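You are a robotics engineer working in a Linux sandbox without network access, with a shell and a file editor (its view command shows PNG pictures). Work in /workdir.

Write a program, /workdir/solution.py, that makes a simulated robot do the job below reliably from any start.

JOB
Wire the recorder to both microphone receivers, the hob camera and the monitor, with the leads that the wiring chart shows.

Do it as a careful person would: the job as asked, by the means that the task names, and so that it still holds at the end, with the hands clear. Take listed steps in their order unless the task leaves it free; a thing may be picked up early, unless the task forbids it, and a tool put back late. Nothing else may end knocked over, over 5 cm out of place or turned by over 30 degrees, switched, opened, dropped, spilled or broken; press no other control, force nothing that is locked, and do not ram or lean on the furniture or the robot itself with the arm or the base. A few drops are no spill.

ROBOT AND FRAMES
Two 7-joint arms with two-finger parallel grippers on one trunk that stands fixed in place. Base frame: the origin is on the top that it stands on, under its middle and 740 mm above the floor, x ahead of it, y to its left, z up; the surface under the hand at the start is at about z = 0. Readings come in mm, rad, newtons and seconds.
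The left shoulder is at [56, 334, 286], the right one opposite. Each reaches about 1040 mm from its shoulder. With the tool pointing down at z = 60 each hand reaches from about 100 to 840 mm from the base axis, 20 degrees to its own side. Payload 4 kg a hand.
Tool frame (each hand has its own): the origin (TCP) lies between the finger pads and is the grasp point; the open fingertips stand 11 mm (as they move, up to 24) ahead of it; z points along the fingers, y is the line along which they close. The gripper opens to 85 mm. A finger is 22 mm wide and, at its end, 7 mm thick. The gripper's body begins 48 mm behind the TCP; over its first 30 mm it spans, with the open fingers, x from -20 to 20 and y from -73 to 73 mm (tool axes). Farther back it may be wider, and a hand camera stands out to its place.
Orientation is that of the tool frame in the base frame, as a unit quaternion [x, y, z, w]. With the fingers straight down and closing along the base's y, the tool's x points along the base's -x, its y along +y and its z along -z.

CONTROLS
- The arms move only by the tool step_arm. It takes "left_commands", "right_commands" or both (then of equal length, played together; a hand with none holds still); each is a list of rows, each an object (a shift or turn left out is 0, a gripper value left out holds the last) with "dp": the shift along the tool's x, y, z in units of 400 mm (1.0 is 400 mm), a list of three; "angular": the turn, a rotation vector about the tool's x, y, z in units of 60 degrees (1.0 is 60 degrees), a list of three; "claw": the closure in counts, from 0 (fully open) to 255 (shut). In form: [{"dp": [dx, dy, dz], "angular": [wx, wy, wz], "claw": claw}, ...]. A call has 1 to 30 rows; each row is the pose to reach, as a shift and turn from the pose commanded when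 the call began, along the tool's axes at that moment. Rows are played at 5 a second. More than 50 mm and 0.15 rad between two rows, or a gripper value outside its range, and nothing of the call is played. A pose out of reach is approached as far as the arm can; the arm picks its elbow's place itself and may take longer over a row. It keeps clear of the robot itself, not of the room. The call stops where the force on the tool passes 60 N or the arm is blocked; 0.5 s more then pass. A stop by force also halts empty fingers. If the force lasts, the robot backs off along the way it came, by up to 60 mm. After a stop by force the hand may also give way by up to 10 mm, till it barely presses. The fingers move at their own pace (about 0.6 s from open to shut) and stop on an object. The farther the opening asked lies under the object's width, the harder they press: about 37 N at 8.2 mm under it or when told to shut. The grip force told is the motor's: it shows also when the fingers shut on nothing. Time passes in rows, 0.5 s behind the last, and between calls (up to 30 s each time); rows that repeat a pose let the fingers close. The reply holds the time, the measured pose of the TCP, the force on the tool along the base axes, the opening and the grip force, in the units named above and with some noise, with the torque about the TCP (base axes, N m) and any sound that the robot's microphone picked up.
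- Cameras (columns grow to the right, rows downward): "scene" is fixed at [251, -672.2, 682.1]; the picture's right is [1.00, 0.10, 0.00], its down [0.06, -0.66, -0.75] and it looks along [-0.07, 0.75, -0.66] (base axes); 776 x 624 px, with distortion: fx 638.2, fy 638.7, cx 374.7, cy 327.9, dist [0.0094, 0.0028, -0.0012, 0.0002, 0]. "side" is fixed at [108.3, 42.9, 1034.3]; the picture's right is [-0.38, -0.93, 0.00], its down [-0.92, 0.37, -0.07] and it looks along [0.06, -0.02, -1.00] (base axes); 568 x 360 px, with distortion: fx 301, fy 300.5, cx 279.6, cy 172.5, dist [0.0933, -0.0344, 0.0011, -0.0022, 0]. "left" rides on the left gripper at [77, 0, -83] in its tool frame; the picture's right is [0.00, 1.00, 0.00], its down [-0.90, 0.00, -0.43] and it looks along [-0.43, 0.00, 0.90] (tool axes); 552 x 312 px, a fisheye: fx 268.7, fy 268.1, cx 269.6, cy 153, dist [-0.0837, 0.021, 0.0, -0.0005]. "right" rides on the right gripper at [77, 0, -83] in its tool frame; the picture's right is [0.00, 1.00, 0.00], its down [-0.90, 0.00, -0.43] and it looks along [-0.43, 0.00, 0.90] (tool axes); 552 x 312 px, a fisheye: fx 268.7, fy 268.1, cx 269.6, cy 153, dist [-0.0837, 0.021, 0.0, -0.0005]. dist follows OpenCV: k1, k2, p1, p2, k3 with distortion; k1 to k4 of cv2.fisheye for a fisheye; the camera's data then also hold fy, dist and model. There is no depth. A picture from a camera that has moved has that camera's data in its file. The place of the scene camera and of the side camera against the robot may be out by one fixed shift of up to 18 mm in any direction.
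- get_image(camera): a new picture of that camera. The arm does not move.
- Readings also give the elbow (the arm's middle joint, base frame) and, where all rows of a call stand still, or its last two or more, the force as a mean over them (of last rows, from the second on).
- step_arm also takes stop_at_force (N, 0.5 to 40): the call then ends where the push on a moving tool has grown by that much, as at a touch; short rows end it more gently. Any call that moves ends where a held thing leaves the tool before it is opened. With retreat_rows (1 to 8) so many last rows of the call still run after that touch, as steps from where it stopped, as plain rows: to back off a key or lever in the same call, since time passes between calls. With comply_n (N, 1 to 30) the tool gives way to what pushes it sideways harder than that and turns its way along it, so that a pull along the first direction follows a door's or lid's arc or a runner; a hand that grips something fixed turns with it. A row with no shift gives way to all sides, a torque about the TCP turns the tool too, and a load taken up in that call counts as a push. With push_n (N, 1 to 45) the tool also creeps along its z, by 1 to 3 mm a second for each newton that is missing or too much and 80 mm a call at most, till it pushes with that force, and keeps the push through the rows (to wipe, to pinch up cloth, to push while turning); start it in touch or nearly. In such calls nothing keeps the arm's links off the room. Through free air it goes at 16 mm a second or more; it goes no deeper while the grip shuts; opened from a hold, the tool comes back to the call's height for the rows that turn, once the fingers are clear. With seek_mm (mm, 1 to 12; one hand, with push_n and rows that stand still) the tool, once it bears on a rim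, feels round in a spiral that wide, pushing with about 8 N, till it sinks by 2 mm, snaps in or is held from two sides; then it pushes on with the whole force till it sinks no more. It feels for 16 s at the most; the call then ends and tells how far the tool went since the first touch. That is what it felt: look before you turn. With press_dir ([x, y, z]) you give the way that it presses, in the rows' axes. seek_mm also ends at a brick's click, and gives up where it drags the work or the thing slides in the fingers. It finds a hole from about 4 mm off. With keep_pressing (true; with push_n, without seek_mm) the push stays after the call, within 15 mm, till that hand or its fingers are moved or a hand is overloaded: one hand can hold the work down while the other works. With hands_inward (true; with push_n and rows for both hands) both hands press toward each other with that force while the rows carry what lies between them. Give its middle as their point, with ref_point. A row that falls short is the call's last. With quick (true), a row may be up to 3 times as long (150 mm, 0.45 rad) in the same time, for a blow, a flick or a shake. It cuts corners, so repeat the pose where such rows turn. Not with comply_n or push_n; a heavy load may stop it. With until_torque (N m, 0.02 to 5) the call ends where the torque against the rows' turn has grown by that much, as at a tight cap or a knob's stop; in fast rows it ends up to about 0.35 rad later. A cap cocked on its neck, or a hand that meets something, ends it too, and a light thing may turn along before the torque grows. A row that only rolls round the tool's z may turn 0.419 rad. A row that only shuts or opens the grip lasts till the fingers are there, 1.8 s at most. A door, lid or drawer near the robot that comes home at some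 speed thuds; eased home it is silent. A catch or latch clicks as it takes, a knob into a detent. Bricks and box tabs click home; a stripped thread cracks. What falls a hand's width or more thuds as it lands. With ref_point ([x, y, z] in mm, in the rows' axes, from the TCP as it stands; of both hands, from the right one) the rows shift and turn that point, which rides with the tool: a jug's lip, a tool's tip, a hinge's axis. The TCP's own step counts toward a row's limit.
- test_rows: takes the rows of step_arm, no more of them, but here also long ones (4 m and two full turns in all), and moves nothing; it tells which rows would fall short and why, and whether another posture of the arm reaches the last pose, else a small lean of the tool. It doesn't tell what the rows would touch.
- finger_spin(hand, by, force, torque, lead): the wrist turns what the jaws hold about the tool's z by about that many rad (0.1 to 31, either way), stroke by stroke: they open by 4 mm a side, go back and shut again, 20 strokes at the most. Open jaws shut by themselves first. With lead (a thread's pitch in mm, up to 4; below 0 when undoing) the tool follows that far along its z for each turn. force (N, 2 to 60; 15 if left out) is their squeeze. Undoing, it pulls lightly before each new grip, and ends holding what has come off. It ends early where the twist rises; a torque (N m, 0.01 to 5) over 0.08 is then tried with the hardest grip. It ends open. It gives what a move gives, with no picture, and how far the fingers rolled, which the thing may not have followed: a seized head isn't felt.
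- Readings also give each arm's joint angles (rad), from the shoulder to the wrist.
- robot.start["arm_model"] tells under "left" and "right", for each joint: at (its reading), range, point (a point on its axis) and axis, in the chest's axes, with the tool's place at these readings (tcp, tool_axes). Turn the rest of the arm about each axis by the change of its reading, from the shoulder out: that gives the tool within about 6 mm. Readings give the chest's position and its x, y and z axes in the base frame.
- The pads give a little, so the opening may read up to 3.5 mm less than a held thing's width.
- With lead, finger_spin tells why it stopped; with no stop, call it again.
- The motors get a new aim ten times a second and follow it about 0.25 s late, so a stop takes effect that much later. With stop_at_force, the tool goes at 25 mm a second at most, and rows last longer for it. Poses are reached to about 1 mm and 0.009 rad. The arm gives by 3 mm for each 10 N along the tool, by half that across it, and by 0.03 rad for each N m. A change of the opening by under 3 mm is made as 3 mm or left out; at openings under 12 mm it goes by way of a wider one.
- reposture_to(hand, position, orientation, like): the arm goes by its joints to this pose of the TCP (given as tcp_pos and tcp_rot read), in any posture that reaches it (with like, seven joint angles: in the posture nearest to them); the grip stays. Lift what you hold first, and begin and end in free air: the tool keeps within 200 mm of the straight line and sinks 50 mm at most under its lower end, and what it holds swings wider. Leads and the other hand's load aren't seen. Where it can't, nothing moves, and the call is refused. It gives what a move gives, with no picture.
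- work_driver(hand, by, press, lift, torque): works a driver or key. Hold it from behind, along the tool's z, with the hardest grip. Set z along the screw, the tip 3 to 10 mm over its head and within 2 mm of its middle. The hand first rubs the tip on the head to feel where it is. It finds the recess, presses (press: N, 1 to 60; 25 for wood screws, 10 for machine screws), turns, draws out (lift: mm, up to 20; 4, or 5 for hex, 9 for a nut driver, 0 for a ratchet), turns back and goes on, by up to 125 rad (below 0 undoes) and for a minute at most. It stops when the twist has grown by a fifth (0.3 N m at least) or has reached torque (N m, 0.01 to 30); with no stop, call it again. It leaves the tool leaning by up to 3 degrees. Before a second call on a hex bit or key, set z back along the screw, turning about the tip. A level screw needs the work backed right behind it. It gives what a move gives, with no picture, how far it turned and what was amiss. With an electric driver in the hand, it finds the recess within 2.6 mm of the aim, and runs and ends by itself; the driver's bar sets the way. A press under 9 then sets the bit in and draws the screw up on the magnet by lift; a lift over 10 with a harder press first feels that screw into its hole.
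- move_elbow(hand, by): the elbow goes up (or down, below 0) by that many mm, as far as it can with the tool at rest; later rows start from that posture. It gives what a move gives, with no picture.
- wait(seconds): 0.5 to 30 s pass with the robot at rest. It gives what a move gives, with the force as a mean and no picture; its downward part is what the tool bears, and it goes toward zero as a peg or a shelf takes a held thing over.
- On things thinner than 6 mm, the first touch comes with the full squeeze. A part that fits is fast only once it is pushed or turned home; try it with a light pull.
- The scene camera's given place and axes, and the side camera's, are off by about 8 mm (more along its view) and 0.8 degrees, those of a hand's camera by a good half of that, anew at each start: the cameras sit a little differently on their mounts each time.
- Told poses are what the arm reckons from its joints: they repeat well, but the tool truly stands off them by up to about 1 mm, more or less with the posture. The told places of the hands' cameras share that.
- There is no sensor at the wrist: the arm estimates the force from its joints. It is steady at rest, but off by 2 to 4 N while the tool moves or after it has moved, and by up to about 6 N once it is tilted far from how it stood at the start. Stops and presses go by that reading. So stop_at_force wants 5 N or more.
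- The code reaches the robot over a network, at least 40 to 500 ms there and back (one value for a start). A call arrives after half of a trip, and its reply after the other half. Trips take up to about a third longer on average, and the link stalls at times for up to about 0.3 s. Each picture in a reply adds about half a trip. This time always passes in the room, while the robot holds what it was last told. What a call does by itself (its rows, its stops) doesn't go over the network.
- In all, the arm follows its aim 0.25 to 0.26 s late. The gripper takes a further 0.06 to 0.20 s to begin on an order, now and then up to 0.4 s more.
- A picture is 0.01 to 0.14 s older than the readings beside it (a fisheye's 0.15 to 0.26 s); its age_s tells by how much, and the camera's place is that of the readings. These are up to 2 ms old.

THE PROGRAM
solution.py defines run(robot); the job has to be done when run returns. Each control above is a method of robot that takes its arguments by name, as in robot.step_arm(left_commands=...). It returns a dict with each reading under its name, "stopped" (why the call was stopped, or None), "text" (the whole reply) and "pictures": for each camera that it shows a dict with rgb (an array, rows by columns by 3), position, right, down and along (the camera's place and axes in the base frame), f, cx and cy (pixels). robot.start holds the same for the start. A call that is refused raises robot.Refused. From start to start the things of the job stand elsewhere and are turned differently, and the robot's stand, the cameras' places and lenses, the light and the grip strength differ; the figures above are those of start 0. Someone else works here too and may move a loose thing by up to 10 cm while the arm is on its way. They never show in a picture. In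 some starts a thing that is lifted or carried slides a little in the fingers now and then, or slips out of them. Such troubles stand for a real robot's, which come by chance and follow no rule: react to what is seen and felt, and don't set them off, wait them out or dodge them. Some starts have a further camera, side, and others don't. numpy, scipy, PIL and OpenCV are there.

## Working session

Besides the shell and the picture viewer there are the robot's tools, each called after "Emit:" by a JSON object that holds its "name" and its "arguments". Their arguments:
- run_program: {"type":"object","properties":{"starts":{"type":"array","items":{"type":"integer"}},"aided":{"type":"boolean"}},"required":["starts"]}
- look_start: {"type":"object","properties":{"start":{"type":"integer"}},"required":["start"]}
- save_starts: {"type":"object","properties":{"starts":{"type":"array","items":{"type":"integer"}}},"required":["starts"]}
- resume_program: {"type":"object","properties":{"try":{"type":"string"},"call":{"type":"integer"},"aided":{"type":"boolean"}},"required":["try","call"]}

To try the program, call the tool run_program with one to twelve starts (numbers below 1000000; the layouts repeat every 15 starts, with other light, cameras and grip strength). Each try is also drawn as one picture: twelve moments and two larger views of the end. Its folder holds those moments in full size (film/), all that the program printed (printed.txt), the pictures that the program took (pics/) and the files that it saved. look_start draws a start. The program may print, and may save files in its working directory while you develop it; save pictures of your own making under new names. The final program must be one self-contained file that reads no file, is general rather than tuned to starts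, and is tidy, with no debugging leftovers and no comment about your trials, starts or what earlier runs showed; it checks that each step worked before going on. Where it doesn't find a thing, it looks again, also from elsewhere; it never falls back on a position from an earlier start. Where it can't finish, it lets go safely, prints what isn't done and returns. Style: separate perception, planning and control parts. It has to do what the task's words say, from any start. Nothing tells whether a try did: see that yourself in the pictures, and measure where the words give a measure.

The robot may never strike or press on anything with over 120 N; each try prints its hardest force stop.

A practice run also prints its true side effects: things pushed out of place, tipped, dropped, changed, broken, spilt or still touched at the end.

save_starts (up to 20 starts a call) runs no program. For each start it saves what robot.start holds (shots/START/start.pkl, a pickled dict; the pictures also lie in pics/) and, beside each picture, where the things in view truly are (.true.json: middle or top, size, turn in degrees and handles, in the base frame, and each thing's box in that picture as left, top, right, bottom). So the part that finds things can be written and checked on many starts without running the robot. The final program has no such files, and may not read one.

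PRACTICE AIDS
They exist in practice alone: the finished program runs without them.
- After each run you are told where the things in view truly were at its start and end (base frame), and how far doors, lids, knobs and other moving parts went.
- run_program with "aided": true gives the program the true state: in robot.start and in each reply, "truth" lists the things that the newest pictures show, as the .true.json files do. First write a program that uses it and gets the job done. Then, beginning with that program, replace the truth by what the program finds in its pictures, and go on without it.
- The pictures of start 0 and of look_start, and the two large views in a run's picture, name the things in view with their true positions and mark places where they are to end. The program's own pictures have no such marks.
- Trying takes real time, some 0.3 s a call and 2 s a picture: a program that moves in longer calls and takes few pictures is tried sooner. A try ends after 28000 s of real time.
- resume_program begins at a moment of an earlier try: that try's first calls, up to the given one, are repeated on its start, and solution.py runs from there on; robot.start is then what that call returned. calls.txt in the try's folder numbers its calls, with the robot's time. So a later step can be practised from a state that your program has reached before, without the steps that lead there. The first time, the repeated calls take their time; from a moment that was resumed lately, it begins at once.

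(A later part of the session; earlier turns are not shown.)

```bash
cd /workdir; cat src/5_job.py; cat src/3c_moves.py
```

```text
# ======================================================================================
# The job
# ======================================================================================

class Survey:
    """Finds and names the sockets, calibrates the hand cameras on them and reads the chart."""

    def __init__(self, arms):
        self.arms = arms
        self.pictures = []
        self.sightings = []

    def _look(self, side, target, heading, distance):
        picture = self.arms.look(*views(target, heading, 35, distance), sides=(side,))
        if picture:
            self.pictures.append(picture)
            self.sightings += find_plates(picture)

    def find_sockets(self):
        for side, y, distance in (("right", -170, 300), ("left", 170, 300), ("left", 500, 300), ("right", -500, 300),
                                  ("right", -80, 240), ("right", 120, 240), ("left", 350, 240), ("left", 650, 240)):
            self._look(side, (320, y, SOCKET_HEIGHT), 0, distance)
            sockets = name_sockets(locate_sockets(self.sightings))
            if sockets:
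                self.arms.room.set_devices(sockets)
                return sockets
        raise Setback("the sockets were not all found")

    def calibrate(self, side, sockets):
        """Looks at the sockets within the arm's reach from both sides and from the front."""
        base = self.arms.models[side].base
        places = np.array([socket.pose[:3, 3] for socket in sockets.values()])
        middle = places.mean(axis=0)
        middle[1] = np.clip((middle[1] + base[1]) / 2, places[:, 1].min() + 100, places[:, 1].max() - 100)
        for heading, distance in ((35, 230), (0, 210), (-35, 230))[::1 if side == "left" else -1]:
            self._look(side, middle, heading, distance)

    def read_chart(self, sockets):
        x, y, _ = sockets["CAM"].pose[:3, 3]
        for beside, distance in ((0, 450), (150, 430), (-150, 430), (0, 560)):
            picture = self.arms.look(*views((x + 280, y + beside, 200), 0, 65, distance))
            colours = picture and read_chart(picture)
            if colours:
                return dict(zip(colours, CHART_ROWS))
        raise Setback("the wiring chart could not be read")

    def run(self):
        """Gives the sockets by name, and the names of each lead's two sockets by its colour."""
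        sockets = self.find_sockets()
        self.calibrate("left", sockets)
        leads = self.read_chart(sockets)
        self.calibrate("right", sockets)
        sockets = name_sockets(locate_sockets(self.sightings)) or sockets
        self.arms.room.set_devices(sockets)
        measure_ground(self.pictures, sockets)
        return sockets, leads


class Wiring:
    """Plugs in one lead after the other, looking at the table anew before every move."""
    ROUNDS = 3
    MOVES_FOR_A_LEAD = 10
    STANDING_OUT = 3        # a plug that is further out than this is not home

    def __init__(self, arms, sockets, leads):
        self.arms = arms
        self.sockets = sockets
        self.leads = leads
        self.colours = {name: colour for colour, names in leads.items() for name in names}
        self.table = Table(sockets, {colour: sockets[names[0]].shape for colour, names in leads.items()})
        self.planner = MovePlanner(arms.room, self.table, sockets)
        self.seated = set()     # sockets whose plug was heard to snap in and is seen to be home

    def open_sockets(self, colour):
        return [name for name in self.leads[colour] if name not in self.seated]

    def inspect(self, names):
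        """Looks at the sockets from close by, and once more from the side at those that don't seem right."""
        for heading in (0, 30):
            waiting, names = sorted(names, key=lambda name: self.sockets[name].pose[1, 3]), []
            while waiting:
                places = np.array([self.sockets[name].pose[:3, 3] for name in waiting])
                count = np.sum(places[:, 1] < places[0, 1] + 150)
                picture = self.arms.look(*views(places[:count].mean(axis=0), heading, 15, 180 + 12 * count))
                for name in waiting[:count]:
                    out = picture and self.table.inspect(picture, name, self.colours[name])
                    print("   inspect", name, out)
                    if out is None or out > self.STANDING_OUT:
                        names.append(name)
                waiting = waiting[count:]
        self.seated -= set(names)

    def find_plugs(self, colour):
        """Looks down on the table where the lead's plugs were last seen, and then from elsewhere."""
        wanted = sum(name not in self.table.inserted for name in self.leads[colour])
        known = [plug.place[1] for plug in self.table.loose(colour)]
        y = np.mean(known or [self.sockets[name].pose[1, 3] for name in self.leads[colour]])
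        found, plugs = [], []
        for x, beside in ((190, 0), (190, 200), (190, -200), (110, 0), (260, 0), (190, 400), (190, -400)):
            if len(plugs) < wanted:
                picture = self.arms.look(*views((self.table.front - 320 + x, y + beside, 0), 0, 0, 400))
                found += self.table.update(picture) if picture else []
                plugs = [plug for plug in self.table.loose(colour) if plug in found]
        return plugs

    def plan(self, colour):
        """Chooses a move, brings the hand over its spot, and settles the move from a close look."""
        names = self.open_sockets(colour)
        part_way = [self.table.inserted[name] for name in names if name in self.table.inserted]
        move = self.planner.best_move(part_way[:1] or self.find_plugs(colour), names, self.arms.starts())
        print("plan", describe(move))
        if move is None:
            return None
        hand = self.arms.go(move.side, move.posture)
        if part_way:
            return move
        self.table.update(hand.picture())
        plugs = [plug for plug in self.table.loose(colour) if np.linalg.norm(plug.place - move.plug.place) < 25]
        settled = self.planner.best_move(plugs, names, {move.side: (hand.posture, 0)}, near=move.spot)
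        print("  ->", describe(settled))
        if settled is None or settled.cost > move.cost + 2.5:
            self.planner.failed.append(move.path[GRASP])
            raise Setback("the close look showed things otherwise")
        return settled

    def carry_out(self, move):
        handling = Handling(self.arms.hands[move.side], move)
        in_socket = bool(move.plug.socket)
        try:
            if not move.opening:
                self.planner.failed.append(move.path[GRASP])
                handling.tip_over()
                return
            handling.take()
            handling.carry()
            if move.socket:
                in_socket = True
                handling.plug_in(self.sockets[move.socket])
                self.seated.add(move.socket)
                self.table.plugs = [plug for plug in self.table.plugs if plug is not move.plug]
            else:
                handling.lay_down()
        except Setback as setback:
            print("   setback", setback)
            self.planner.failed.append(move.path[GRASP])
            if handling.holding:
                in_socket = bool(move.plug.socket)
                handling.put_back(self.planner.way_back(move, handling.hand.pose))
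            raise
        finally:
            handling.let_go()
            if in_socket:
                self.inspect([move.socket])

    def wire(self, colour):
        impasses = 0
        for _ in range(self.MOVES_FOR_A_LEAD):
            if not self.open_sockets(colour) or impasses == 2:
                return
            try:
                move = self.plan(colour)
                impasses += move is None
                if move:
                    self.carry_out(move)
            except Setback as setback:
                print(f"The {colour} lead: {setback}.")

    def order(self):
        """The leads in the job's order; of the two microphones', the one with a plug nearer the devices goes first."""
        first, second, *rest = self.leads
        nearness = {colour: max((plug.place[0] for plug in self.find_plugs(colour)), default=0) for colour in (first, second)}
        return sorted(nearness, key=nearness.get, reverse=True) + rest

    def run(self):
        colours = self.order()
        for _ in range(self.ROUNDS):
            for colour in colours:
                self.wire(colour)
            self.inspect(self.seated)
            if len(self.seated) == len(self.sockets):
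                return


def run(robot):
    arms = Arms(robot)
    wiring = None
    try:
        arms.rise()
        wiring = Wiring(arms, *Survey(arms).run())
        wiring.run()
    except Setback as setback:
        print(f"Stopped: {setback}.")
    arms.retire()
    missing = [name for row in CHART_ROWS for name in row if wiring is None or name not in wiring.seated]
    print(f"Not done: no plug is home in {', '.join(missing)}." if missing else "All four leads are plugged in at both ends.")

# ======================================================================================
# Planning: how to take a plug and where to bring it
# ======================================================================================

CARRY_HEIGHT = 68       # of a plug's axis, over the plugs that are already seated
STAND_OFF = 14          # of a plug's tip from its socket
TOW_LIFT = 17
FINGER_CLEARANCE = 0.7  # over the table
HOVER, ABOVE, GRASP = 0, 2, 3   # places in a move's path


@dataclass
class Move:
    """One grasp and what follows it. The path ends in a socket, or where the thing is laid down again.

    With no opening it is not a grasp but a push with the shut fingers.
    """
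    cost: float
    side: str
    posture: np.ndarray     # at the start of the path
    path: np.ndarray        # tool poses
    opening: float
    width: float            # of what the fingers shut on
    plug: Plug
    held: np.ndarray        # the tool's pose in the frame of the plug, where it holds that by its body
    socket: str

    @property
    def spot(self):
        return place(self.path[GRASP], [[0, 0, FINGERTIP]])[0, :2]


class Options(dict):
    """Named arrays with one entry for each option; one of them is its cost."""

    def __getattr__(self, name):
        return self[name]

    def __len__(self):
        return len(self["cost"])

    def pick(self, which):
        return Options({name: values[which] for name, values in self.items()})

    def cheapest(self, count, limit=np.inf):
        order = np.argsort(self.cost, kind="stable")[:count]
        return self.pick(order[self.cost[order] < limit])

    def times(self, **ranges):
        """Every option with every combination of the further values."""
        index, *values = grid(np.arange(len(self)), *ranges.values())
        return Options(self.pick(index), **dict(zip(ranges, values)))


def hold(height, heading, tilt):
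    """The tool pose that reaches down to the table round a thing at the origin, which lies that high over it."""
    depth = height - FINGER_CLEARANCE
    slope = np.maximum(np.tan(np.abs(tilt)), 1e-6)
    pad_middle = np.sign(tilt) * (np.minimum(depth / slope, 2 * FINGER_HALF) - depth * slope) / 2
    lowest_corner = shift(-np.sign(tilt) * FINGER_HALF, 0, -FINGERTIP)
    return turn("z", heading) @ shift(-pad_middle, 0, -depth) @ pointing_down(0, tilt) @ lowest_corner


def plug_blocks(shape, pose):
    z = pose[2, 3]
    return [block_at(pose, -BODY_HALF, BODY_HALF, shape.width / 2, z + shape.height / 2, bottom=z - shape.height / 2),
            block_at(pose, BODY_HALF, BODY_HALF + shape.tip_length, shape.tip_width / 2, z + 3, bottom=z - 3),
            block_at(pose, -BODY_HALF - RELIEF, -BODY_HALF, 4, z + 4, bottom=z - 4)]


def plug_balls(shape, poses):
    """Middles and radii of balls along plugs at the poses."""
    return (place(poses, [(x, 0, 0) for x in (-24, -8, 8, BODY_HALF + shape.tip_length - shape.tip_width / 2)]),
            np.array([5, shape.width / 2, shape.width / 2, shape.tip_width / 2]))


def straightened(home, jammed, socket):
    """The tool's pose at home for a plug that has turned in the fingers.

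    At the jammed pose its tip was in the hole, which tells where it points from its body's middle.
    """
    seat = socket.pose @ shift(-BODY_HALF)
    body = jammed @ inverse(home) @ seat
    depth = place(inverse(socket.pose) @ body, [[BODY_HALF + socket.shape.tip_length, 0, 0]])[0, 0]
    x, y, z = place(inverse(body) @ socket.pose, [[depth, 0, 0]])[0]
    return seat @ shift(0, -y, 0) @ turn("y", np.clip(np.arctan2(z, x), -0.15, 0.15)) @ inverse(seat) @ home


def shortfall(gaps, least, wanted, weight):
    """The cost of passing closer than wanted; under the least gap it can't be done."""
    return np.where(gaps < least, np.inf, weight * np.clip((wanted - gaps) / (wanted - least), 0, 1))


def tilt_cost(lean):
    """Leaning back a little holds a plug best and keeps the hand off the devices."""
    return np.interp(np.degrees(lean), (-40, -10, 0, 10, 15, 20, 30, 40), (2.0, 0.7, 0.3, 0, 0.05, 0.2, 0.8, 1.6))


class MovePlanner:
    """Chooses the next move for a lead.

    A plug goes straight into a socket where that can be done. Otherwise it is first brought
    to a better place, by its body or, where the fingers have no room there, by its cable.
    One that stands on its edge is tipped over, and one that is only part way in is put in anew.
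    """
    DETOUR = 4.0        # the cost of bringing a plug to a better place first

    def __init__(self, room, table, sockets):
        self.room = room
        self.table = table
        self.sockets = sockets
        self.failed = []            # grasps that did not work

    def best_move(self, plugs, names, starts, near=None):
        """The cheapest move for one of the plugs and one of the named sockets, or None.

        starts gives each arm's posture and what its use costs. With near, the arm already
        hovers over that spot: the move begins at its posture, and with a grasp close by.
        """
        self.solid = self.room.fixed() + [part for plug in self.table.inserted.values() if plug not in plugs
                                          for part in plug_blocks(plug.shape, plug.pose)]
        self.starts, self.near, self.best = starts, near, None
        grasps = {plug: self._body_grasps(plug) for plug in plugs if plug.shape is not VIDEO_ON_EDGE}
        for plug in plugs:
            if plug.socket:
                self._consider(plug, self._out_and_in(plug, grasps[plug]), plug.socket)
            elif plug not in grasps:
                self._consider(plug, self._tip_over(plug))
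            else:
                for name in names:
                    self._consider(plug, self._into_socket(plug, grasps[plug], name), name)
        for plug in [plug for plug in plugs if not plug.socket]:
            if self._limit() > self.DETOUR and len(grasps.get(plug, ())):
                self._consider(plug, self._to_better_place(plug, grasps[plug], names))
< truncated lines 332-395 >
...["held"] = shift(along) @ hold(shape.height / 2, np.pi * backward, lean * (1 - 2 * backward))
        grasps["anchor"] = plug.pose @ shift(along) @ turn("z", askew) @ shift(-along)
        grasps["grasp"] = grasps.anchor @ grasps.held
        grasps["width"] = np.where(along > BODY_HALF, shape.tip_width, shape.width)
        grasps["opening"] = (grasps.width + grasps.play + 2 * FINGER_HALF * np.abs(np.sin(askew))) / np.cos(askew)
        grasps["cost"] = (tilt_cost(lean) + 0.8 * backward + np.interp(np.abs(askew), rad([0, 15, 45]), (0, 0.9, 3.2))
                          + np.minimum(0.1 * np.abs(along + 4), 1.6) + 0.08 * (13 - grasps.play))
        jammed = (askew != 0) & (gap(self.solid, *plug_balls(shape, grasps.anchor)) < 3)
        grasps = self._rate_grasps(plug, grasps.pick((grasps.opening < 64) & ~jammed)).cheapest(None)
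        kinds = np.column_stack([grasps.askew, grasps.lean, grasps.backward])
        return grasps.pick(np.unique(kinds, axis=0, return_index=True)[1])

    def _cable_grasps(self, plug):
        cable = plug.cable
        grasps = Options(cost=np.zeros(1)).times(
            index=np.arange(2, len(cable) - 2, 2), askew=rad([-45, -25, 0, 25, 45]),
            lean=rad([-33, -22, -10, 0, 10, 22, 33]), backward=(0, 1))
        index, askew, backward = grasps.index, grasps.askew, grasps.backward
        forward = cable[index - 2] - cable[index + 2]
        grasps["anchor"] = shift(*cable[index].T, CABLE_RADIUS) @ turn("z", np.arctan2(forward[:, 1], forward[:, 0]) + askew)
        grasps["grasp"] = grasps.anchor @ hold(CABLE_RADIUS, np.pi * backward, grasps.lean * (1 - 2 * backward))
        grasps["opening"] = (20 + 14 * np.abs(np.sin(askew))) / np.cos(askew)
        grasps["width"] = np.full(len(grasps), 2 * CABLE_RADIUS)
        grasps["cost"] = 0.8 + 1.2 * askew ** 2 + 5 * grasps.lean ** 2 + 0.2 * backward + index * CABLE_STEP / 120
        return self._rate_grasps(plug, grasps)

    # ---- paths

    @staticmethod
    def _approach(grasps):
        """From where the camera has a good view of the spot down to the grasp."""
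        above = shift(z=16) @ grasps.grasp
        return [shift(-grasps.aside, 0, 32) @ above @ shift(z=-48), shift(-grasps.aside / 2, 0, 16) @ above @ shift(z=-24),
                above, grasps.grasp]

    def _clearing(self, plug, height):
        """The least shift after which the plug can rise to the height without scraping along anything."""
        length, angle = grid((0, 5, 10, 20, 30), rad(np.arange(0, 360, 30)))
        offsets = length[:, None] * np.column_stack([np.cos(angle), np.sin(angle)])
        rising = shift(*offsets.T[..., None], np.linspace(0, height - plug.pose[2, 3], 7)) @ plug.pose
        return offsets[np.argmax(gap(self.solid, *plug_balls(plug.shape, rising), most=9).min(axis=1) - 0.05 * length)]

    def _carry(self, plug, options, goal, height):
        """Poses of a held plug that gets clear, rises, and swings to the goal at that height on a line that may bulge."""
        first, last = options.anchor[:, :2, 3] + self._clearing(plug, height), goal[..., :2, 3]
        heading = heading_of(options.anchor)
        swing = wrap(heading_of(goal) - heading)
        poses = [shift(*first.T, z) @ turn("z", heading) for z in (plug.pose[2, 3] + 4, (plug.pose[2, 3] + height) / 2)]
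        for share in np.linspace(0, 1, 10):
            x, y = (first + share * (last - first)).T
            poses.append(shift(x - options.bulge * np.sin(np.pi * share), y, height) @ turn("z", heading + share * swing)
                         @ turn("x", share * options.roll))
        return poses

    def _rate_carry(self, plug, carried):
        balls, radii = plug_balls(plug.shape, np.stack(carried[1:], axis=1))
        return shortfall(gap(self.solid, balls, radii).min(axis=1, initial=60), 2, 8, 0.5)

    def _into_socket(self, plug, grasps, name):
        shape, socket = plug.shape, self.sockets[name]
        options = grasps.pick((np.abs(grasps.askew) < rad(35)) & (grasps.lean > rad(-5)) & (grasps.along < 5)).times(
            roll=rad([0, -15, 15, -30, 30] if shape.round else [0]), bulge=(0, 40, -35, 80), aside=(0, 35))
        options["cost"] = (options.cost + 1.6 * np.abs(options.roll) + np.abs(options.bulge) / 130 + options.aside / 150
                           + np.linalg.norm(socket.pose[:2, 3] - plug.place) / 300)
        options = options.cheapest(1500, self._limit())
        before = socket.pose @ shift(-BODY_HALF - shape.tip_length - STAND_OFF)
        carried = self._carry(plug, options, before, CARRY_HEIGHT)
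        rolled = turn("x", options.roll)
        entering = [before @ rolled, socket.pose @ shift(-BODY_HALF) @ rolled]
        options["cost"] = options.cost + self._rate_carry(plug, carried)
        options["path"] = np.stack(self._approach(options) + [pose @ options.held for pose in carried + entering], axis=1)
        return options

    def _out_and_in(self, plug, grasps):
        options = grasps.pick((grasps.askew == 0) & (grasps.lean > rad(-5)) & (grasps.along < 5)).times(aside=(0, 35))
        home = self.sockets[plug.socket].pose @ shift(-BODY_HALF)
        entering = [home @ shift(-plug.shape.tip_length - STAND_OFF), home]
        options["path"] = np.stack(self._approach(options) + [pose @ options.held for pose in entering], axis=1)
        return options

    def _tip_over(self, plug):
        """The shut fingers sweep across the plug, just high enough to pass over it once it lies flat."""
        pushes = Options(cost=np.zeros(1)).times(
            side=(-1, 1), heading=rad(np.arange(0, 360, 45)), lean=rad([-15, 0, 15, 30]), aside=(0, 35), opening=(0,), width=(0,))
        pushes["anchor"] = plug.pose @ shift(0, 25 * pushes.side, plug.shape.width + 2 - plug.shape.height / 2)
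        fingers = hold(FINGER_CLEARANCE, pushes.heading, pushes.lean)
        pushes["grasp"] = pushes.anchor @ fingers
        pushes["end"] = pushes.anchor @ shift(0, -27 * pushes.side) @ fingers
        fallen = plug.pose @ shift(0, -17 * pushes.side)
        pushes["cost"] = (self.DETOUR - 1 + 3 * pushes.lean ** 2 + 0.2 * (1 - np.cos(pushes.heading)) + pushes.aside / 150
                          + shortfall(gap(self.solid + self._loose(but=plug), *plug_balls(VIDEO, fallen)), 1, 40, 2))
        pushes = self._rate_grasps(plug, pushes)
        pushes["path"] = np.stack(self._approach(pushes) + [pushes.end], axis=1)
        return pushes

    def _readiness(self, plug, poses, names):
        """What it would cost to take the plug from each of the poses to one of the sockets, roughly."""
        shape = self.table.shapes[plug.colour]
        cheapest = np.full(len(poses), np.inf)
        distances = self.table.cable_distance(without=plug)
        for lean in rad([0, 10, 25]):
            held = shift(-4) @ hold(shape.height / 2, 0, lean)
            balls = hand_balls(poses @ held, shape.width + 13)
            cost = (tilt_cost(lean) + shortfall(gap(self.solid, balls, HAND_RADII), 4, 35, 2.5)
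                    + shortfall(gap(self._loose(but=plug), balls[:, TIPS], HAND_RADII[TIPS]), 2, 20, 1.5)
                    + np.interp(self.table.value(distances, balls[:, TIPS]).min(axis=1), (3, 15), (1.5, 0)))
            for arm, name in itertools.product(self.room.arms.values(), names):
                home = self.sockets[name].pose @ shift(-BODY_HALF - shape.tip_length - STAND_OFF)
                if arm.in_reach(home @ turn("x", rad([-25, 0, 25] if shape.round else [0])) @ held).any():
                    reached = arm.in_reach(poses @ held)
                    far = np.linalg.norm(poses[:, :2, 3] - home[:2, 3], axis=1) / 500
                    cheapest = np.minimum(cheapest, np.where(reached, cost + far, np.inf))
        body = gap(self.solid + self._loose(but=plug), *plug_balls(shape, poses))
        return cheapest + shortfall(body, 2, 12, 1) + 0.8 * np.maximum(np.abs(heading_of(poses)) - 1.6, 0)

    def _to_better_place(self, plug, grasps, names):
        x, y, swing = grid(np.arange(self.table.front - 200, self.table.front - 40, 20), np.arange(-200, 201, 20),
                           rad(np.arange(-100, 101, 20)))
        goals = shift(x, plug.place[1] + y, plug.shape.height / 2) @ turn("z", heading_of(plug.pose) + swing)
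        distance = np.linalg.norm(goals[:, :2, 3] - plug.place, axis=1)
        places = Options(goal=goals, cost=self._readiness(plug, goals, names) + distance / 100 + 0.6 * np.abs(swing))
        places = places.pick(distance + 60 * np.abs(swing) > 30).cheapest(200)
        options = grasps.times(choice=np.arange(len(places)), bulge=(0,), roll=(0,), aside=(0, 35))
        options["goal"] = places.goal[options.choice]
        options["cost"] = self.DETOUR + 0.5 * options.cost + places.cost[options.choice] + options.aside / 150
        options = options.cheapest(6000, self._limit())
        carried = self._carry(plug, options, options.goal, 36)
        options["cost"] = options.cost + self._rate_carry(plug, carried)
        options["path"] = np.stack(self._approach(options) + [pose @ options.held for pose in carried + [options.goal]], axis=1)
        return options

    @staticmethod
    def _towed(plug, index, pull):
        """The plug's poses after each of the pulls at a point of its cable, and a point a little way along that cable."""
        line = np.vstack([plug.cable[index::-1], plug.place])
        links = max(1, round((index * CABLE_STEP + BODY_HALF + RELIEF) / 55))
        marks = np.linspace(0, index + (BODY_HALF + RELIEF) / CABLE_STEP, links + 1)
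        chain = line[np.minimum(np.round(marks).astype(int), index + 1)]
        lengths = np.linalg.norm(np.diff(chain, axis=0), axis=1)
        chain = np.repeat(chain[:, None], len(pull), axis=1)
        for _ in range(25):
            chain[0] += pull / 25
            for link, length in enumerate(lengths):
                chain[link + 1] = chain[link] + length * unit(chain[link + 1] - chain[link])
        forward = chain[-1] - chain[-2]
        poses = shift(*chain[-1].T, plug.shape.height / 2) @ turn("z", np.arctan2(forward[:, 1], forward[:, 0]))
        return poses, np.column_stack([chain[max(links - 2, 0)], np.full(len(pull), 50)])

    def _tows(self, plug, grasps, names):
        grasps = grasps.cheapest(None)
        grasps = grasps.pick(np.array([np.sum(grasps.index[:k] == index) < 5 for k, index in enumerate(grasps.index)], bool))
        length, angle = grid((45, 70, 100, 135, 170), rad(np.arange(0, 360, 15)))
        pulls = length[:, None] * np.column_stack([np.cos(angle), np.sin(angle)])
        indices, of_grasp = np.unique(grasps.index, return_inverse=True)
        ends, tails = (np.concatenate(parts) for parts in zip(*(self._towed(plug, index, pulls) for index in indices)))
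        second_tow = 11 - gap(self.solid, tails[:, None], 0, most=100) / 15
        gain = np.minimum(self._readiness(plug, ends, names), second_tow).reshape(len(indices), len(pulls))
        options = Options(grasps, row=of_grasp).times(choice=np.arange(len(pulls)), aside=(0, 35))
        pull = pulls[options.choice]
        pushing = np.maximum((unit(pull) * unit(plug.place - options.anchor[:, :2, 3])).sum(axis=1), 0)
        options["cost"] = (self.DETOUR + options.cost + gain[options.row, options.choice] + length[options.choice] / 150
                           + 6 * pushing + options.aside / 150)
        options = options.cheapest(4000, self._limit())
        pull = pulls[options.choice]
        lifted = [shift(*(share * pull).T, TOW_LIFT) @ options.grasp for share in np.linspace(0, 1, 7)]
        options["path"] = np.stack(self._approach(options) + lifted + [shift(z=2 - TOW_LIFT) @ lifted[-1]], axis=1)
        return options

    # ---- the choice

    def _consider(self, plug, options, name=None):
        """Checks the options, the cheapest first, until none of the rest can beat the best move so far."""
        options = options.cheapest(None)
        reachable = np.array([self.room.arms[side].in_reach(options.path).all(axis=1) for side in self.starts])
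        options = options.pick(reachable.any(axis=0))
        for first in range(0, len(options), 60):
            some = options.pick(slice(first, first + 60))
            if some.cost[0] + 0.5 >= self._limit():
                return
            some["cost"] = some.cost + self._rate_path(plug, some, name)
            some = some.cheapest(None, self._limit())
            for side in self.starts:
                self._assign(plug, some.pick(self.room.arms[side].in_reach(some.path).all(axis=1)), side, name)

    def _rate_path(self, plug, options, name):
        openings = np.where(np.arange(options.path.shape[1]) <= GRASP, options.opening[:, None], options.width[:, None])
        openings[:, -1] += 12
        balls = hand_balls(options.path, openings)
        gaps = gap(self.solid, balls, HAND_RADII)
        cost = (shortfall(gaps[:, HOVER], 16, 25, 0.3) + shortfall(gaps[:, HOVER + 1:-1].min(axis=1), 3, 10, 0.6)
                + shortfall(gaps[:, -1], 2, 8, 0.8))
        if name is None:
            cost += shortfall(gap(self._loose(but=plug), balls[:, -1, TIPS], HAND_RADII[TIPS]), 1, 6, 1)
        return cost

    def _assign(self, plug, options, side, name):
        """Tries the options with one arm, in every posture that it could begin them in."""
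        arm = self.room.arms[side]
        now, surcharge = self.starts[side]
        if not len(options):
            return
        if self.near is None:
            index, swivel, postures = arm.postures_for(options.path[:, HOVER], rad([0, -25, 25, -50, 50]))
            costs = options.cost[index] + surcharge + 0.5 * np.abs(swivel) + travel_cost(now, postures)
        else:
            index, costs = np.arange(len(options)), options.cost.copy()
            postures, _ = arm.settle(np.tile(now, (len(options), 1)), options.path[:, HOVER], rounds=4)
            costs += np.where(np.abs(postures - now).max(axis=1) < 0.6, np.abs(postures - now).max(axis=1), np.inf)
        tried = Options(index=index, posture=postures, cost=costs).cheapest(None, self._limit())
        if not len(tried):
            return
        steps, sound = arm.follow(tried.posture, options.path[tried.index])
        sound &= np.abs(np.diff(steps, axis=1)).max(axis=(1, 2)) < 0.6
        tried["cost"] = np.where(sound, tried.cost + shortfall(arm.joint_margin(steps).min(axis=1), 0.15, 0.45, 1.2), np.inf)
        tried = Options(tried, steps=steps).cheapest(60, self._limit())
        gaps = self.room.link_gap(side, tried.steps, self.room.parked(opposite(side))).min(axis=1, initial=60)
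        tried["cost"] = tried.cost + shortfall(gaps, 15, 50, 1.0)
        tried = tried.cheapest(1, self._limit())
        if len(tried):
            option = options.pick(tried.index[0])
            self.best = Move(tried.cost[0], side, tried.posture[0], option.path, option.opening, option.width, plug,
                             option.get("held"), name)
```

```bash
cd /workdir; sed -n 125,205p src/3c_moves.py; cat build.sh tmp/describe.py tmp/recorder.py tmp/pr.sh tmp/t4.py tmp/dev.py tmp/sp.py
```

```text
        for plug in plugs:
            if plug.socket:
                self._consider(plug, self._out_and_in(plug, grasps[plug]), plug.socket)
            elif plug not in grasps:
                self._consider(plug, self._tip_over(plug))
            else:
                for name in names:
                    self._consider(plug, self._into_socket(plug, grasps[plug], name), name)
        for plug in [plug for plug in plugs if not plug.socket]:
            if self._limit() > self.DETOUR and len(grasps.get(plug, ())):
                self._consider(plug, self._to_better_place(plug, grasps[plug], names))
            if self._limit() > self.DETOUR + 1 and len(pinches := self._cable_grasps(plug)):
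                self._consider(plug, self._tows(plug, pinches, names))
        return self.best

    def way_back(self, move, pose):
        """Tool poses that take what the hand holds back along its way, the last one down on the table.

        A plug is laid on the best place near that way; a cable is let down where it is.
        """
        way = move.path[GRASP + 1:-1]
        way = way[np.argmin(np.linalg.norm(way[:, :3, 3] - pose[:3, 3], axis=1))::-1]
        if move.held is None:
            return [pose, shift(z=move.path[GRASP][2, 3] - pose[2, 3]) @ pose]
        index, back = grid(np.arange(len(way)), (15, 40, 65))
        over = shift(-back) @ way[index]
        down = shift(z=move.plug.shape.height / 2 - (over @ inverse(move.held))[:, 2, 3]) @ over
        steps = np.stack([over, (over + down) / 2, down], axis=1)
        costs = (np.minimum(self._readiness(move.plug, down @ inverse(move.held), list(self.sockets)), 20) + 0.1 * index
                 + back / 100 + shortfall(gap(self.solid, hand_balls(steps, move.opening), HAND_RADII).min(axis=1), 3, 12, 2)
                 + np.where(self.room.arms[move.side].in_reach(steps).all(axis=1), 0, np.inf))
        best = np.argmin(costs)
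        return [*way[:index[best] + 1], over[best], down[best]] if np.isfinite(costs[best]) else [*way, move.path[GRASP]]

    def _limit(self):
        return self.best.cost if self.best else np.inf

    def _loose(self, but=None):
        return [part for plug in self.table.plugs if plug is not but for part in plug_blocks(plug.shape, plug.pose)]

    # ---- grasps

    def _rate_grasps(self, plug, grasps):
        """Adds to the grasps' costs what is in the hand's way, and drops those that can't be done."""
        if self.near is not None:
            grasps = grasps.pick(np.linalg.norm(grasps.anchor[:, :2, 3] - self.near, axis=1) < 45)
        balls = hand_balls(grasps.grasp, grasps.opening)
        grasps["cost"] = (grasps.cost + shortfall(gap(self.solid, balls, HAND_RADII), 3, 12, 1.5)
                          + shortfall((balls[..., 2] - HAND_RADII)[:, BULK].min(axis=1), 8, 15, 0.5)
                          + shortfall(gap(self._loose(), balls[:, TIPS], HAND_RADII[TIPS]), 1, 5, 1.2))
        grasps = grasps.pick(np.isfinite(grasps.cost))

        def cable_gap(distances, opening):
            tips = hand_balls(grasps.grasp, opening)[:, TIPS]
            over = np.maximum(tips[..., 2] - 2 * CABLE_RADIUS, 0)
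            return (np.hypot(self.table.value(distances, tips), over) - HAND_RADII[TIPS]).min(axis=1)

        foreign = self.table.cable_distance(without=None if plug.socket else plug)
        least = np.minimum.reduce([cable_gap(self.table.cable_distance(), grasps.opening), cable_gap(foreign, grasps.width),
                                   cable_gap(foreign, (grasps.opening + grasps.width) / 2)])
        grasps["cost"] = grasps.cost + np.interp(least, (-2, 0.5, 3), (4, 0.8, 0))
        for failed in self.failed:
            step = inverse(failed) @ grasps.grasp
            alike = (np.linalg.norm(step[:, :3, 3], axis=1) < 15) & (np.trace(step, axis1=1, axis2=2) > 3.9)
            grasps["cost"] = grasps.cost + 1.5 * alike
        return grasps

    def _body_grasps(self, plug):
        """Grasps across the plug's body. One that is askew turns the plug as the fingers shut."""
        shape = plug.shape
        grasps = Options(cost=np.zeros(1)).times(
            askew=rad(np.arange(-45, 46, 15)), lean=rad([-40, -30, -20, -10, 0, 5, 10, 15, 20, 30, 40]),
            backward=(0, 1), along=(-4, -9, 2, 9, 31) if shape.round else (-4, -9, 2, 9), play=(13, 8))
        askew, lean, backward, along = grasps.askew, grasps.lean, grasps.backward, grasps.along
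        grasps["held"] = shift(along) @ hold(shape.height / 2, np.pi * backward, lean * (1 - 2 * backward))
        grasps["anchor"] = plug.pose @ shift(along) @ turn("z", askew) @ shift(-along)
        grasps["grasp"] = grasps.anchor @ grasps.held
        grasps["width"] = np.where(along > BODY_HALF, shape.tip_width, shape.width)
        grasps["opening"] = (grasps.width + grasps.play + 2 * FINGER_HALF * np.abs(np.sin(askew))) / np.cos(askew)
        grasps["cost"] = (tilt_cost(lean) + 0.8 * backward + np.interp(np.abs(askew), rad([0, 15, 45]), (0, 0.9, 3.2))
                          + np.minimum(0.1 * np.abs(along + 4), 1.6) + 0.08 * (13 - grasps.play))
#!/bin/bash
# usage: build.sh [extra files appended for development]
cd /workdir; cat src/[1-5]*.py > tmp/main.py; cat tmp/main.py "$@" > solution.py; python -m py_compile solution.py && wc -l solution.py


def describe(m):
    if m is None: return 'NONE'
    g=m.path[GRASP]; e=m.path[-1]; hd=lambda T:np.degrees(np.arctan2(-T[0,1],T[1,1])+0)
    return f"{m.cost:.1f} {m.side[0]} {m.plug.colour} {'tip' if not m.width else 'cable' if m.width<6 else 'pin' if m.width<7 else 'body'} plug{m.plug.place.round()} h{np.degrees(heading_of(m.plug.pose)):.0f} spot{m.spot.round()} hand{hd(g):.0f} tilt{np.degrees(np.arcsin(-g[2,0])):.0f} open{m.opening:.0f} -> {m.socket or e[:2,3].round()} h{hd(e):.0f}"


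# ---- development only: records every call
import pickle as _pickle, time as _time, traceback as _traceback
_plain_run = run
class _Recorder:
    def __init__(s, robot):
        s._robot = robot; s.start = robot.start; s.Refused = robot.Refused; s.log = [('start', {}, robot.start)]
        s.out = open('trace.txt', 'w'); s.cpu = _time.process_time()
    def __getattr__(s, name):
        def call(**kw):
            cpu = _time.process_time() - s.cpu
            try:
                r = getattr(s._robot, name)(**kw)
            except s.Refused as e:
                s.log.append((name, kw, str(e))); print(len(s.log) - 1, name, 'REFUSED', e, file=s.out, flush=True); raise
            s.log.append((name, kw, r)); s.cpu = _time.process_time()
            h = kw.get('hand') or kw.get('camera') or ('left' if 'left_commands' in kw else 'right')
            opts = {k: v for k, v in kw.items() if k in ('stop_at_force', 'push_n', 'seek_mm')}
            extra = {k: str(v)[:90] for k, v in r.items() if not k.startswith(('left_', 'right_', 'chest', 'left joints', 'right joints', 'taken')) and k not in ('text', 'clock', 'stopped', 'pictures', 'truth')}
            print(len(s.log) - 1, name[:6], h[0], r.get('clock', ''), f'cpu{cpu:.1f}' if cpu > 0.5 else '', opts or '', r.get(h + '_tcp_pos', ''), r.get(h + '_wrist_force', ''), r.get(h + '_width', ''), extra or '',
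                  r['text'][:150] if name == 'test_rows' else '', file=s.out, flush=True)
            return r
        return call
def run(robot):
    global print
    import builtins
    rec = _Recorder(robot)
    def print(*a, **k):
        if 'file' in k: return builtins.print(*a, **k)
        builtins.print(f'[{len(rec.log) - 1}]', *a, **k); builtins.print('#', *a, file=rec.out, flush=True)
    try:
        _plain_run(rec)
    except Exception:
        print(_traceback.format_exc())
    finally:
        _pickle.dump(rec.log, open('log.pkl', 'wb'))
#!/bin/bash
# short log of runs: pr.sh 019_start3 ...
for r in "$@"; do for d in /workdir/runs/$r; do echo "== $(basename $d)"; grep -v -e "inspect.* -\?[012]\.[0-9]*$" -e "   touch" -e "^\[[0-9]*\] plan [0-9]" $d/printed.txt | sed -E 's/([0-9]\.[0-9])[0-9]+/\1/' | cut -c1-230; done; done
from dev import *
for st in map(int,sys.argv[1:]):
    run=f'013_start{st}'; P,N=surveyed(run); start=load(run)[0][2]
    arms={s:ArmModel(start,s) for s in SIDES}; R=Room(arms); R.set_devices(N); T=Table(N,SH)
    for p in P:
        if p.eye[2]>370 and abs(p.tool[2,2])>.97: T.update(p,[])
    M=MovePlanner(R,T,N); print('start',st,len(T.plugs))
    for plug in T.plugs:
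        t=time.time(); m=M.best_move([plug],ROWS[plug.colour],[],{s:(np.array(start[s+'_joint angles']),0) for s in SIDES})
        print(f' {plug.colour[0]} {time.time()-t:.1f}s',describe(m) if m else ('NONE',plug.place))
import pickle,time,sys,glob,os
os.system('cat /workdir/src/[1-5]*.py > /workdir/tmp/main.py')
sys.path.insert(0,'/workdir/tmp')
from main import *
import main
np.set_printoptions(precision=2,suppress=True,linewidth=180)
def load(run):
    d=glob.glob(f'/workdir/runs/{run}*')[0]
    return pickle.load(open(d+'/log.pkl','rb'))
def tool(r,s): return frame(r[s+'_tcp_pos'],Rotation.from_quat(r[s+'_tcp_rot']).as_matrix())
def pictures(log):
    out={}; last=log[0][2]; cams={s:Camera(last['pictures'][s],tool(last,s)) for s in SIDES}
    for i,(n,kw,r) in enumerate(log):
        if n=='get_image':
            s=kw['camera']; p=Picture(r['pictures'][s]['rgb'],cams[s],tool(last,s)); p.reading=last; p.n=i; p.side=s; out[i]=p
        elif isinstance(r,dict) and 'clock' in r: last=r
    return out
def truth(start):
    import json
    T={}
    for f in glob.glob(f'/workdir/shots/{start%15}/pics/*.true.json'):
        for t in json.load(open(f))['things']:
            if 'plug' in t['name']:
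                h=rad(t['yaw']+90); back=10 if 'jack' in t['name'] else -0.5
                T[(t['name'].split()[0],t['centre'][0]-back*np.cos(h),t['centre'][1]-back*np.sin(h))]=wrap(h)
    return [(*k,v) for k,v in T.items()]
def show(ims,cols,scale=1,gain=1.0):
    from mont import mont
    mont([np.ascontiguousarray(np.clip(i,0,255).astype(np.uint8)[...,::-1] if i.ndim==3 else np.dstack([np.clip(i,0,255).astype(np.uint8)]*3)) for i in ims],cols,scale,'/workdir/tmp/v.png',gain)
def surveyed(run):
    P=list(pictures(load(run)).values())
    N=name_sockets(locate_sockets([s for p in P[:14] for s in find_plates(p)])); measure_ground(P[:14],N); return P,N
def draw(p,blocks,k=3,gain=1.6):
    im=np.clip(cv2.resize(p.rgb,None,fx=k,fy=k,interpolation=cv2.INTER_CUBIC)*gain,0,255).astype(np.uint8)
    for x,y,top,hx,hy,r,h,bot in blocks:
        if hy>500: continue
        T=shift(x,y,0)@turn('z',h); hx+=r; hy+=r
        c=np.array([[-hx,-hy],[hx,-hy],[hx,hy],[-hx,hy],[-hx,-hy]])
        L=[(np.r_[a,top],np.r_[b,top]) for a,b in zip(c,c[1:])]+[(np.r_[a,max(bot,0)],np.r_[a,top]) for a in c[[0,3]]]
        for a,b in L:
            cv2.polylines(im,[np.int32((p.project(place(T,np.linspace(a,b,10)))+.5)*k-.5)],False,(255,0,255),1)
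    return im
SH=dict(red=JACK,blue=JACK,yellow=VIDEO,green=VIDEO); ROWS=dict(zip(SH,CHART_ROWS))
def describe(m):
    if m is None: return 'NONE'
    g=m.path[GRASP]; e=m.path[-1]; hd=lambda T:np.degrees(np.arctan2(-T[0,1],T[1,1])+0)
    return f"{m.cost:.1f} {m.side} {'cable' if m.width<6 else 'body'} plug{m.plug.place.round()} h{np.degrees(heading_of(m.plug.pose)):.0f} spot{m.spot.round()} hand{hd(g):.0f} tilt{np.degrees(np.arcsin(-g[2,0])):.0f} open{m.opening:.0f} -> {m.socket or e[:2,3].round()} h{hd(e):.0f} q{m.posture.round(1)}"
# sp.py run n n n ... : show pictures
from dev import *
P=pictures(load(sys.argv[1])); ns=[int(a) for a in sys.argv[2:]]
def near(n): return P[min(P,key=lambda k:abs(k-n))]
cols=min(len(ns),4) if len(ns)!=6 else 3
show([near(n).rgb[:,100:440] for n in ns],cols,1.4,1.4)
```

```bash
cd /workdir; cat src/2b_plugs.py; cat src/3b_views.py
```

```text
# ======================================================================================
# Perception: plugs and cables
# ======================================================================================

CABLE_STEP = 5
WORST_FIT = 0.27


@dataclass(eq=False)
class Plug:
    """A plug that lies on the table, with points along its cable from the sleeve on, or that sits in a socket."""
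    colour: str
    shape: PlugShape
    pose: np.ndarray
    cable: np.ndarray = None
    socket: str = None

    @property
    def place(self):
        return self.pose[:2, 3]


def ring(x, half_width, half_height, corners):
    """The corners of a cross-section of a plug: four for a box, more for a round part."""
    angles = (np.arange(corners) + 0.5) * 2 * np.pi / corners
    reach = 1 / np.cos(np.pi / corners)
    return np.column_stack([np.full(corners, x), reach * half_width * np.cos(angles), reach * half_height * np.sin(angles)])


def body_core(shape):
    """The corners of a plug's body with its rounded edges taken off."""
    return np.vstack([ring(end * (BODY_HALF - EDGE_RADIUS), shape.width / 2 - EDGE_RADIUS, shape.height / 2 - EDGE_RADIUS,
                           16 if shape.round else 4) for end in (-1, 1)])


SLEEVE = np.vstack([ring(-BODY_HALF, 4.5, 4.5, 8), ring(-BODY_HALF - RELIEF - 8, 3.5, 3.5, 8)])


def depth_inside(picture, points, pixels):
    """How many pixels inside the outline round the points each of the pixels lies."""
    corners = picture.project(points)
    hull = corners[cv2.convexHull(np.float32(corners), returnPoints=False)[:, 0]]
    inward = unit((np.roll(hull, -1, axis=0) - hull) @ np.array([[0, 1], [-1, 0]]))
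    return (pixels @ inward.T - (hull * inward).sum(axis=1)).min(axis=1)


def pixels_round(picture, shape, pose, margin):
    """The pixels of a plug's body and of a rim round it, margin mm wide, and the pixels per mm there."""
    scale = picture.camera.focus[0] / np.linalg.norm(pose[:3, 3] - picture.eye)
    column, row = np.round(picture.project(pose[:3, 3])).astype(int)
    reach = int(scale * (BODY_HALF + 8 + margin)) + 2
    rows, columns = picture.rgb.shape[:2]
    pixels = np.column_stack(grid(np.arange(max(column - reach, 0), min(column + reach, columns)),
                                  np.arange(max(row - reach, 0), min(row + reach, rows))))
    depth = depth_inside(picture, place(pose, body_core(shape)), pixels)
    return pixels[depth > -(margin + EDGE_RADIUS) * scale - 1], scale


def fit_body(picture, strength, shape, pose, moved, margins=(7, 4)):
    """Fits a plug's body to an image of its colour; moved(values) is the change of pose for three values.

    Gives the pose and the share of the colour's contrast that stays unexplained.
    """
    core, unexplained = body_core(shape), np.inf
    for margin in margins:
        pixels, scale = pixels_round(picture, shape, pose, margin)
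        pixels = pixels[depth_inside(picture, place(pose, SLEEVE), pixels) < -1]
        if len(pixels) < 40:
            return pose, np.inf
        seen = strength[pixels[:, 1], pixels[:, 0]]
        level = max(np.percentile(seen, 85), 0.5)

        def misfit(values):
            depth = depth_inside(picture, place(pose @ moved(values[:3]), core), pixels) + EDGE_RADIUS * scale
            drawn = 0.5 + 0.5 * np.tanh((depth + values[3]) / 1.3)
            return np.r_[drawn - np.minimum(seen / level, 1), 0.02 * values[:3], 2 * (values[3] + 0.1)]

        result = optimize.least_squares(misfit, np.zeros(4), max_nfev=15, ftol=1e-3)
        pose = pose @ moved(result.x[:3])
        unexplained = np.sqrt(np.mean(result.fun[:-4] ** 2))
    return pose, unexplained


def on_table(values):
    return shift(values[0], values[1]) @ turn("z", values[2] / BODY_HALF)


def find_along(picture, colour, shape, pose, guesses):
    """How far a plug lies ahead of the pose on its own axis, or None where the picture shows none there."""
    strength = tint(picture.rgb, picture.camera.ground, colour)
    found, unexplained = min((fit_body(picture, strength, shape, pose @ shift(guess), on_table) for guess in guesses),
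                             key=lambda fit: fit[1])
    ahead, beside, _ = (inverse(pose) @ found)[:3, 3]
    return ahead if unexplained < WORST_FIT and abs(beside) < 5 and separation(pose, found)[1] < 0.2 else None


def tail_evidence(picture, strength, pose):
    """How much the back of the pose looks like a plug's back: a black sleeve, then coloured cable."""
    sleeve = place(pose, level_plane(-BODY_HALF - np.arange(4, 9), (-1, 0, 1), 1))
    ground = place(pose, level_plane(np.arange(-20, 21, 5), (-18, 18), -5))
    darkness = 1 - picture.sample(sleeve).mean() / np.percentile(picture.sample(ground).mean(axis=2), 75)
    fan = place(pose @ shift(-BODY_HALF - RELIEF) @ turn("z", rad(np.arange(-40, 41, 8))),
                [(-distance, 0, -1) for distance in range(3, 16, 2)])
    return darkness + picture.sample(fan, strength).mean(axis=1).max()


def fit_lying_plug(picture, strength, shape, x, y):
    """Fits a plug that lies near a point of the table, and tells its tip from its back."""
    starts = shift(x, y, shape.height / 2) @ turn("z", rad([0, 60, 120]))
    pose = min((fit_body(picture, strength, shape, start, on_table) for start in starts), key=lambda fit: fit[1])[0]
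    ways = [pose, pose @ turn("z", np.pi)]
    evidence = [tail_evidence(picture, strength, way) for way in ways]
    if max(evidence) < 0.5:
        return pose, np.inf
    return fit_body(picture, strength, shape, ways[int(np.argmax(evidence))], on_table, margins=(4, 4))


class Table:
    """What the latest pictures showed: the loose plugs, those in sockets, and a map of each colour's cable."""
    CELL = 1.5

    def __init__(self, sockets, shapes):
        """shapes tells the kind of plug for each colour."""
        self.sockets = sockets
        self.shapes = shapes
        places = np.array([socket.pose[:2, 3] for socket in sockets.values()])
        self.front = places[:, 0].min()
        self.corner = np.array([-60, places[:, 1].min() - 230])
        self.xs = np.arange(self.corner[0], self.front + 60, self.CELL)
        self.ys = np.arange(self.corner[1], places[:, 1].max() + 230, self.CELL)
        self.plane = level_plane(self.xs, self.ys, 3)
        self.cables = {colour: np.zeros(self.plane.shape[:2], np.float32) for colour in shapes}
        self.open_ground = np.ones(self.plane.shape[:2], bool)
        for socket in sockets.values():
            behind, beside, _ = np.moveaxis(place(inverse(socket.pose), self.plane), -1, 0)
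            self.open_ground &= (behind < -1) | (np.abs(beside) > 44)
        self.plugs = []
        self.inserted = {}

    def loose(self, colour):
        return [plug for plug in self.plugs if plug.colour == colour]

    def inspect(self, picture, name, colour):
        """Notes the plug that the picture shows in a socket; gives how far it stands out, or None without one."""
        shape = self.sockets[name].shape
        home = self.sockets[name].pose @ shift(-BODY_HALF)
        ahead = find_along(picture, colour, shape, home, (0, -shape.tip_length / 2))
        self.inserted.pop(name, None)
        if ahead is None or not -shape.tip_length - 2 < ahead < 5:
            return None
        self.inserted[name] = Plug(colour, shape, home @ shift(min(ahead, 0)), socket=name)
        return -ahead

    def update(self, picture):
        """Takes in what the picture shows of the table, and gives the loose plugs that were found in it."""
        visible = picture.shows(self.plane) & (np.linalg.norm(self.plane - picture.eye, axis=2) < 1.7 * picture.eye[2])
        strength = {colour: tint(picture.rgb, picture.camera.ground, colour) for colour in self.shapes}

        def blank(shape, pose):
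            pixels = pixels_round(picture, shape, pose, 2)[0]
            for image in strength.values():
                image[pixels[:, 1], pixels[:, 0]] = 0

        for plug in self.inserted.values():
            blank(plug.shape, plug.pose)
        inside = ndimage.binary_erosion(visible, iterations=8)
        fresh = [plug for colour in self.shapes for plug in self._find_plugs(picture, strength[colour], colour, inside)]
        unseen = [plug for plug in self.plugs if self.value(inside, plug.place) < 0.5
                  and all(np.linalg.norm(plug.place - other.place) > 20 for other in fresh if other.colour == plug.colour)]
        self.plugs = [plug for colour in self.shapes for plug in [p for p in fresh + unseen if p.colour == colour][:2]]
        for plug in self.plugs:
            blank(plug.shape, plug.pose)
        for colour, image in strength.items():
            self.cables[colour][visible] = (picture.sample(self.plane, image) * self.open_ground)[visible]
        for plug in self.plugs:
            start = plug.pose @ shift(-BODY_HALF - RELIEF) @ turn("z", np.pi)
            plug.cable = self._trace(plug.colour, start[:2, 3], heading_of(start))
        return fresh

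    def _find_plugs(self, picture, strength, colour, visible):
        """The plugs of one colour, the best seen first: thick patches of it that fit the shape of a plug."""
        kind = self.shapes[colour]
        from_above = picture.sample(level_plane(self.xs, self.ys, kind.height / 2), strength) * self.open_ground
        thick = ndimage.gaussian_filter(ndimage.minimum_filter(ndimage.gaussian_filter(from_above, 0.7), 5), 4)
        peaks = (thick > 0.17) & (thick == ndimage.maximum_filter(thick, 11)) & visible
        fits = []
        for row, column in np.argwhere(peaks)[np.argsort(-thick[peaks])][:6]:
            for shape in (kind,) if kind.round else (kind, VIDEO_ON_EDGE):
                pose, unexplained = fit_lying_plug(picture, strength, shape, self.xs[row], self.ys[column])
                if unexplained < WORST_FIT and self.value(self.open_ground, pose[:2, 3] + (4, 0)) > 0.5:
                    fits.append((unexplained * (1 if shape is kind else 1.15), Plug(colour, shape, pose)))
        plugs = []
        for _, plug in sorted(fits, key=lambda fit: fit[0]):
            if all(np.linalg.norm(other.place - plug.place) > 13 for other in plugs):
                plugs.append(plug)
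        return plugs[:2]

    def value(self, image, points):
        """A map's values at points of the table."""
        cells = ((points[..., :2] - self.corner) / self.CELL).reshape(-1, 2).T
        values = ndimage.map_coordinates(image, cells, output=float, order=1, mode="nearest")
        return values.reshape(points.shape[:-1])

    def _trace(self, colour, point, heading):
        """Follows a cable from a point on it, across short gaps, for as long as it is seen."""
        points, unseen = [point], 0
        bends = rad(np.arange(-36, 37, 4))
        while len(points) * CABLE_STEP < 300 and unseen < 3:
            ways = np.column_stack([np.cos(heading + bends), np.sin(heading + bends)])
            ahead = points[-1] + ways[:, None] * np.arange(3, 13, 1.5)[:, None]
            seen = self.value(self.cables[colour], ahead).mean(axis=1)
            best = np.argmax(seen - 0.1 * np.abs(bends))
            unseen = unseen + 1 if seen[best] < 0.15 else 0
            heading += bends[best]
            points.append(points[-1] + CABLE_STEP * ways[best])
        return np.array(points[:len(points) - unseen])

    def cable_distance(self, without=None):
        """A map of the distance from the nearest cable, leaving out the traced cable of one plug."""
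        taken = {colour: np.uint8(image > 0.36) for colour, image in self.cables.items()}
        if without is not None:
            line = np.vstack([without.place, without.cable])
            cv2.polylines(taken[without.colour], [np.int32(np.round((line - self.corner) / self.CELL))[:, ::-1]], False, 0, 7)
        return ndimage.distance_transform_edt(sum(taken.values()) == 0) * self.CELL


def looking_at(target, heading, tilt, distance):
    """Tool poses that show the target in the part of the picture that the fingers never hide."""
    ahead = (CAMERA_ON_TOOL @ turn("x", rad(10)) @ shift(z=distance))[..., :3, 3]
    return shift(*target) @ pointing_down(heading, tilt) @ shift(*np.moveaxis(-ahead, -1, 0))


def views(target, heading=0, tilt=25, distance=250, any_heading=False):
    """Tool poses for a look at the target, near the one asked for (in degrees), with their costs."""
    more_heading, more_tilt, further = grid(np.arange(-180, 180, 30) if any_heading else (0, -15, 15, -30, 30),
                                            (0, -10, 10, -20), (1, 1.2, 1.45, 1.7))
    poses = looking_at(target, rad(heading + more_heading), rad(tilt + more_tilt), distance * further)
    return poses, np.abs(more_heading) / (200 if any_heading else 12) + np.abs(more_tilt) / 8 + 8 * (further - 1)
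```

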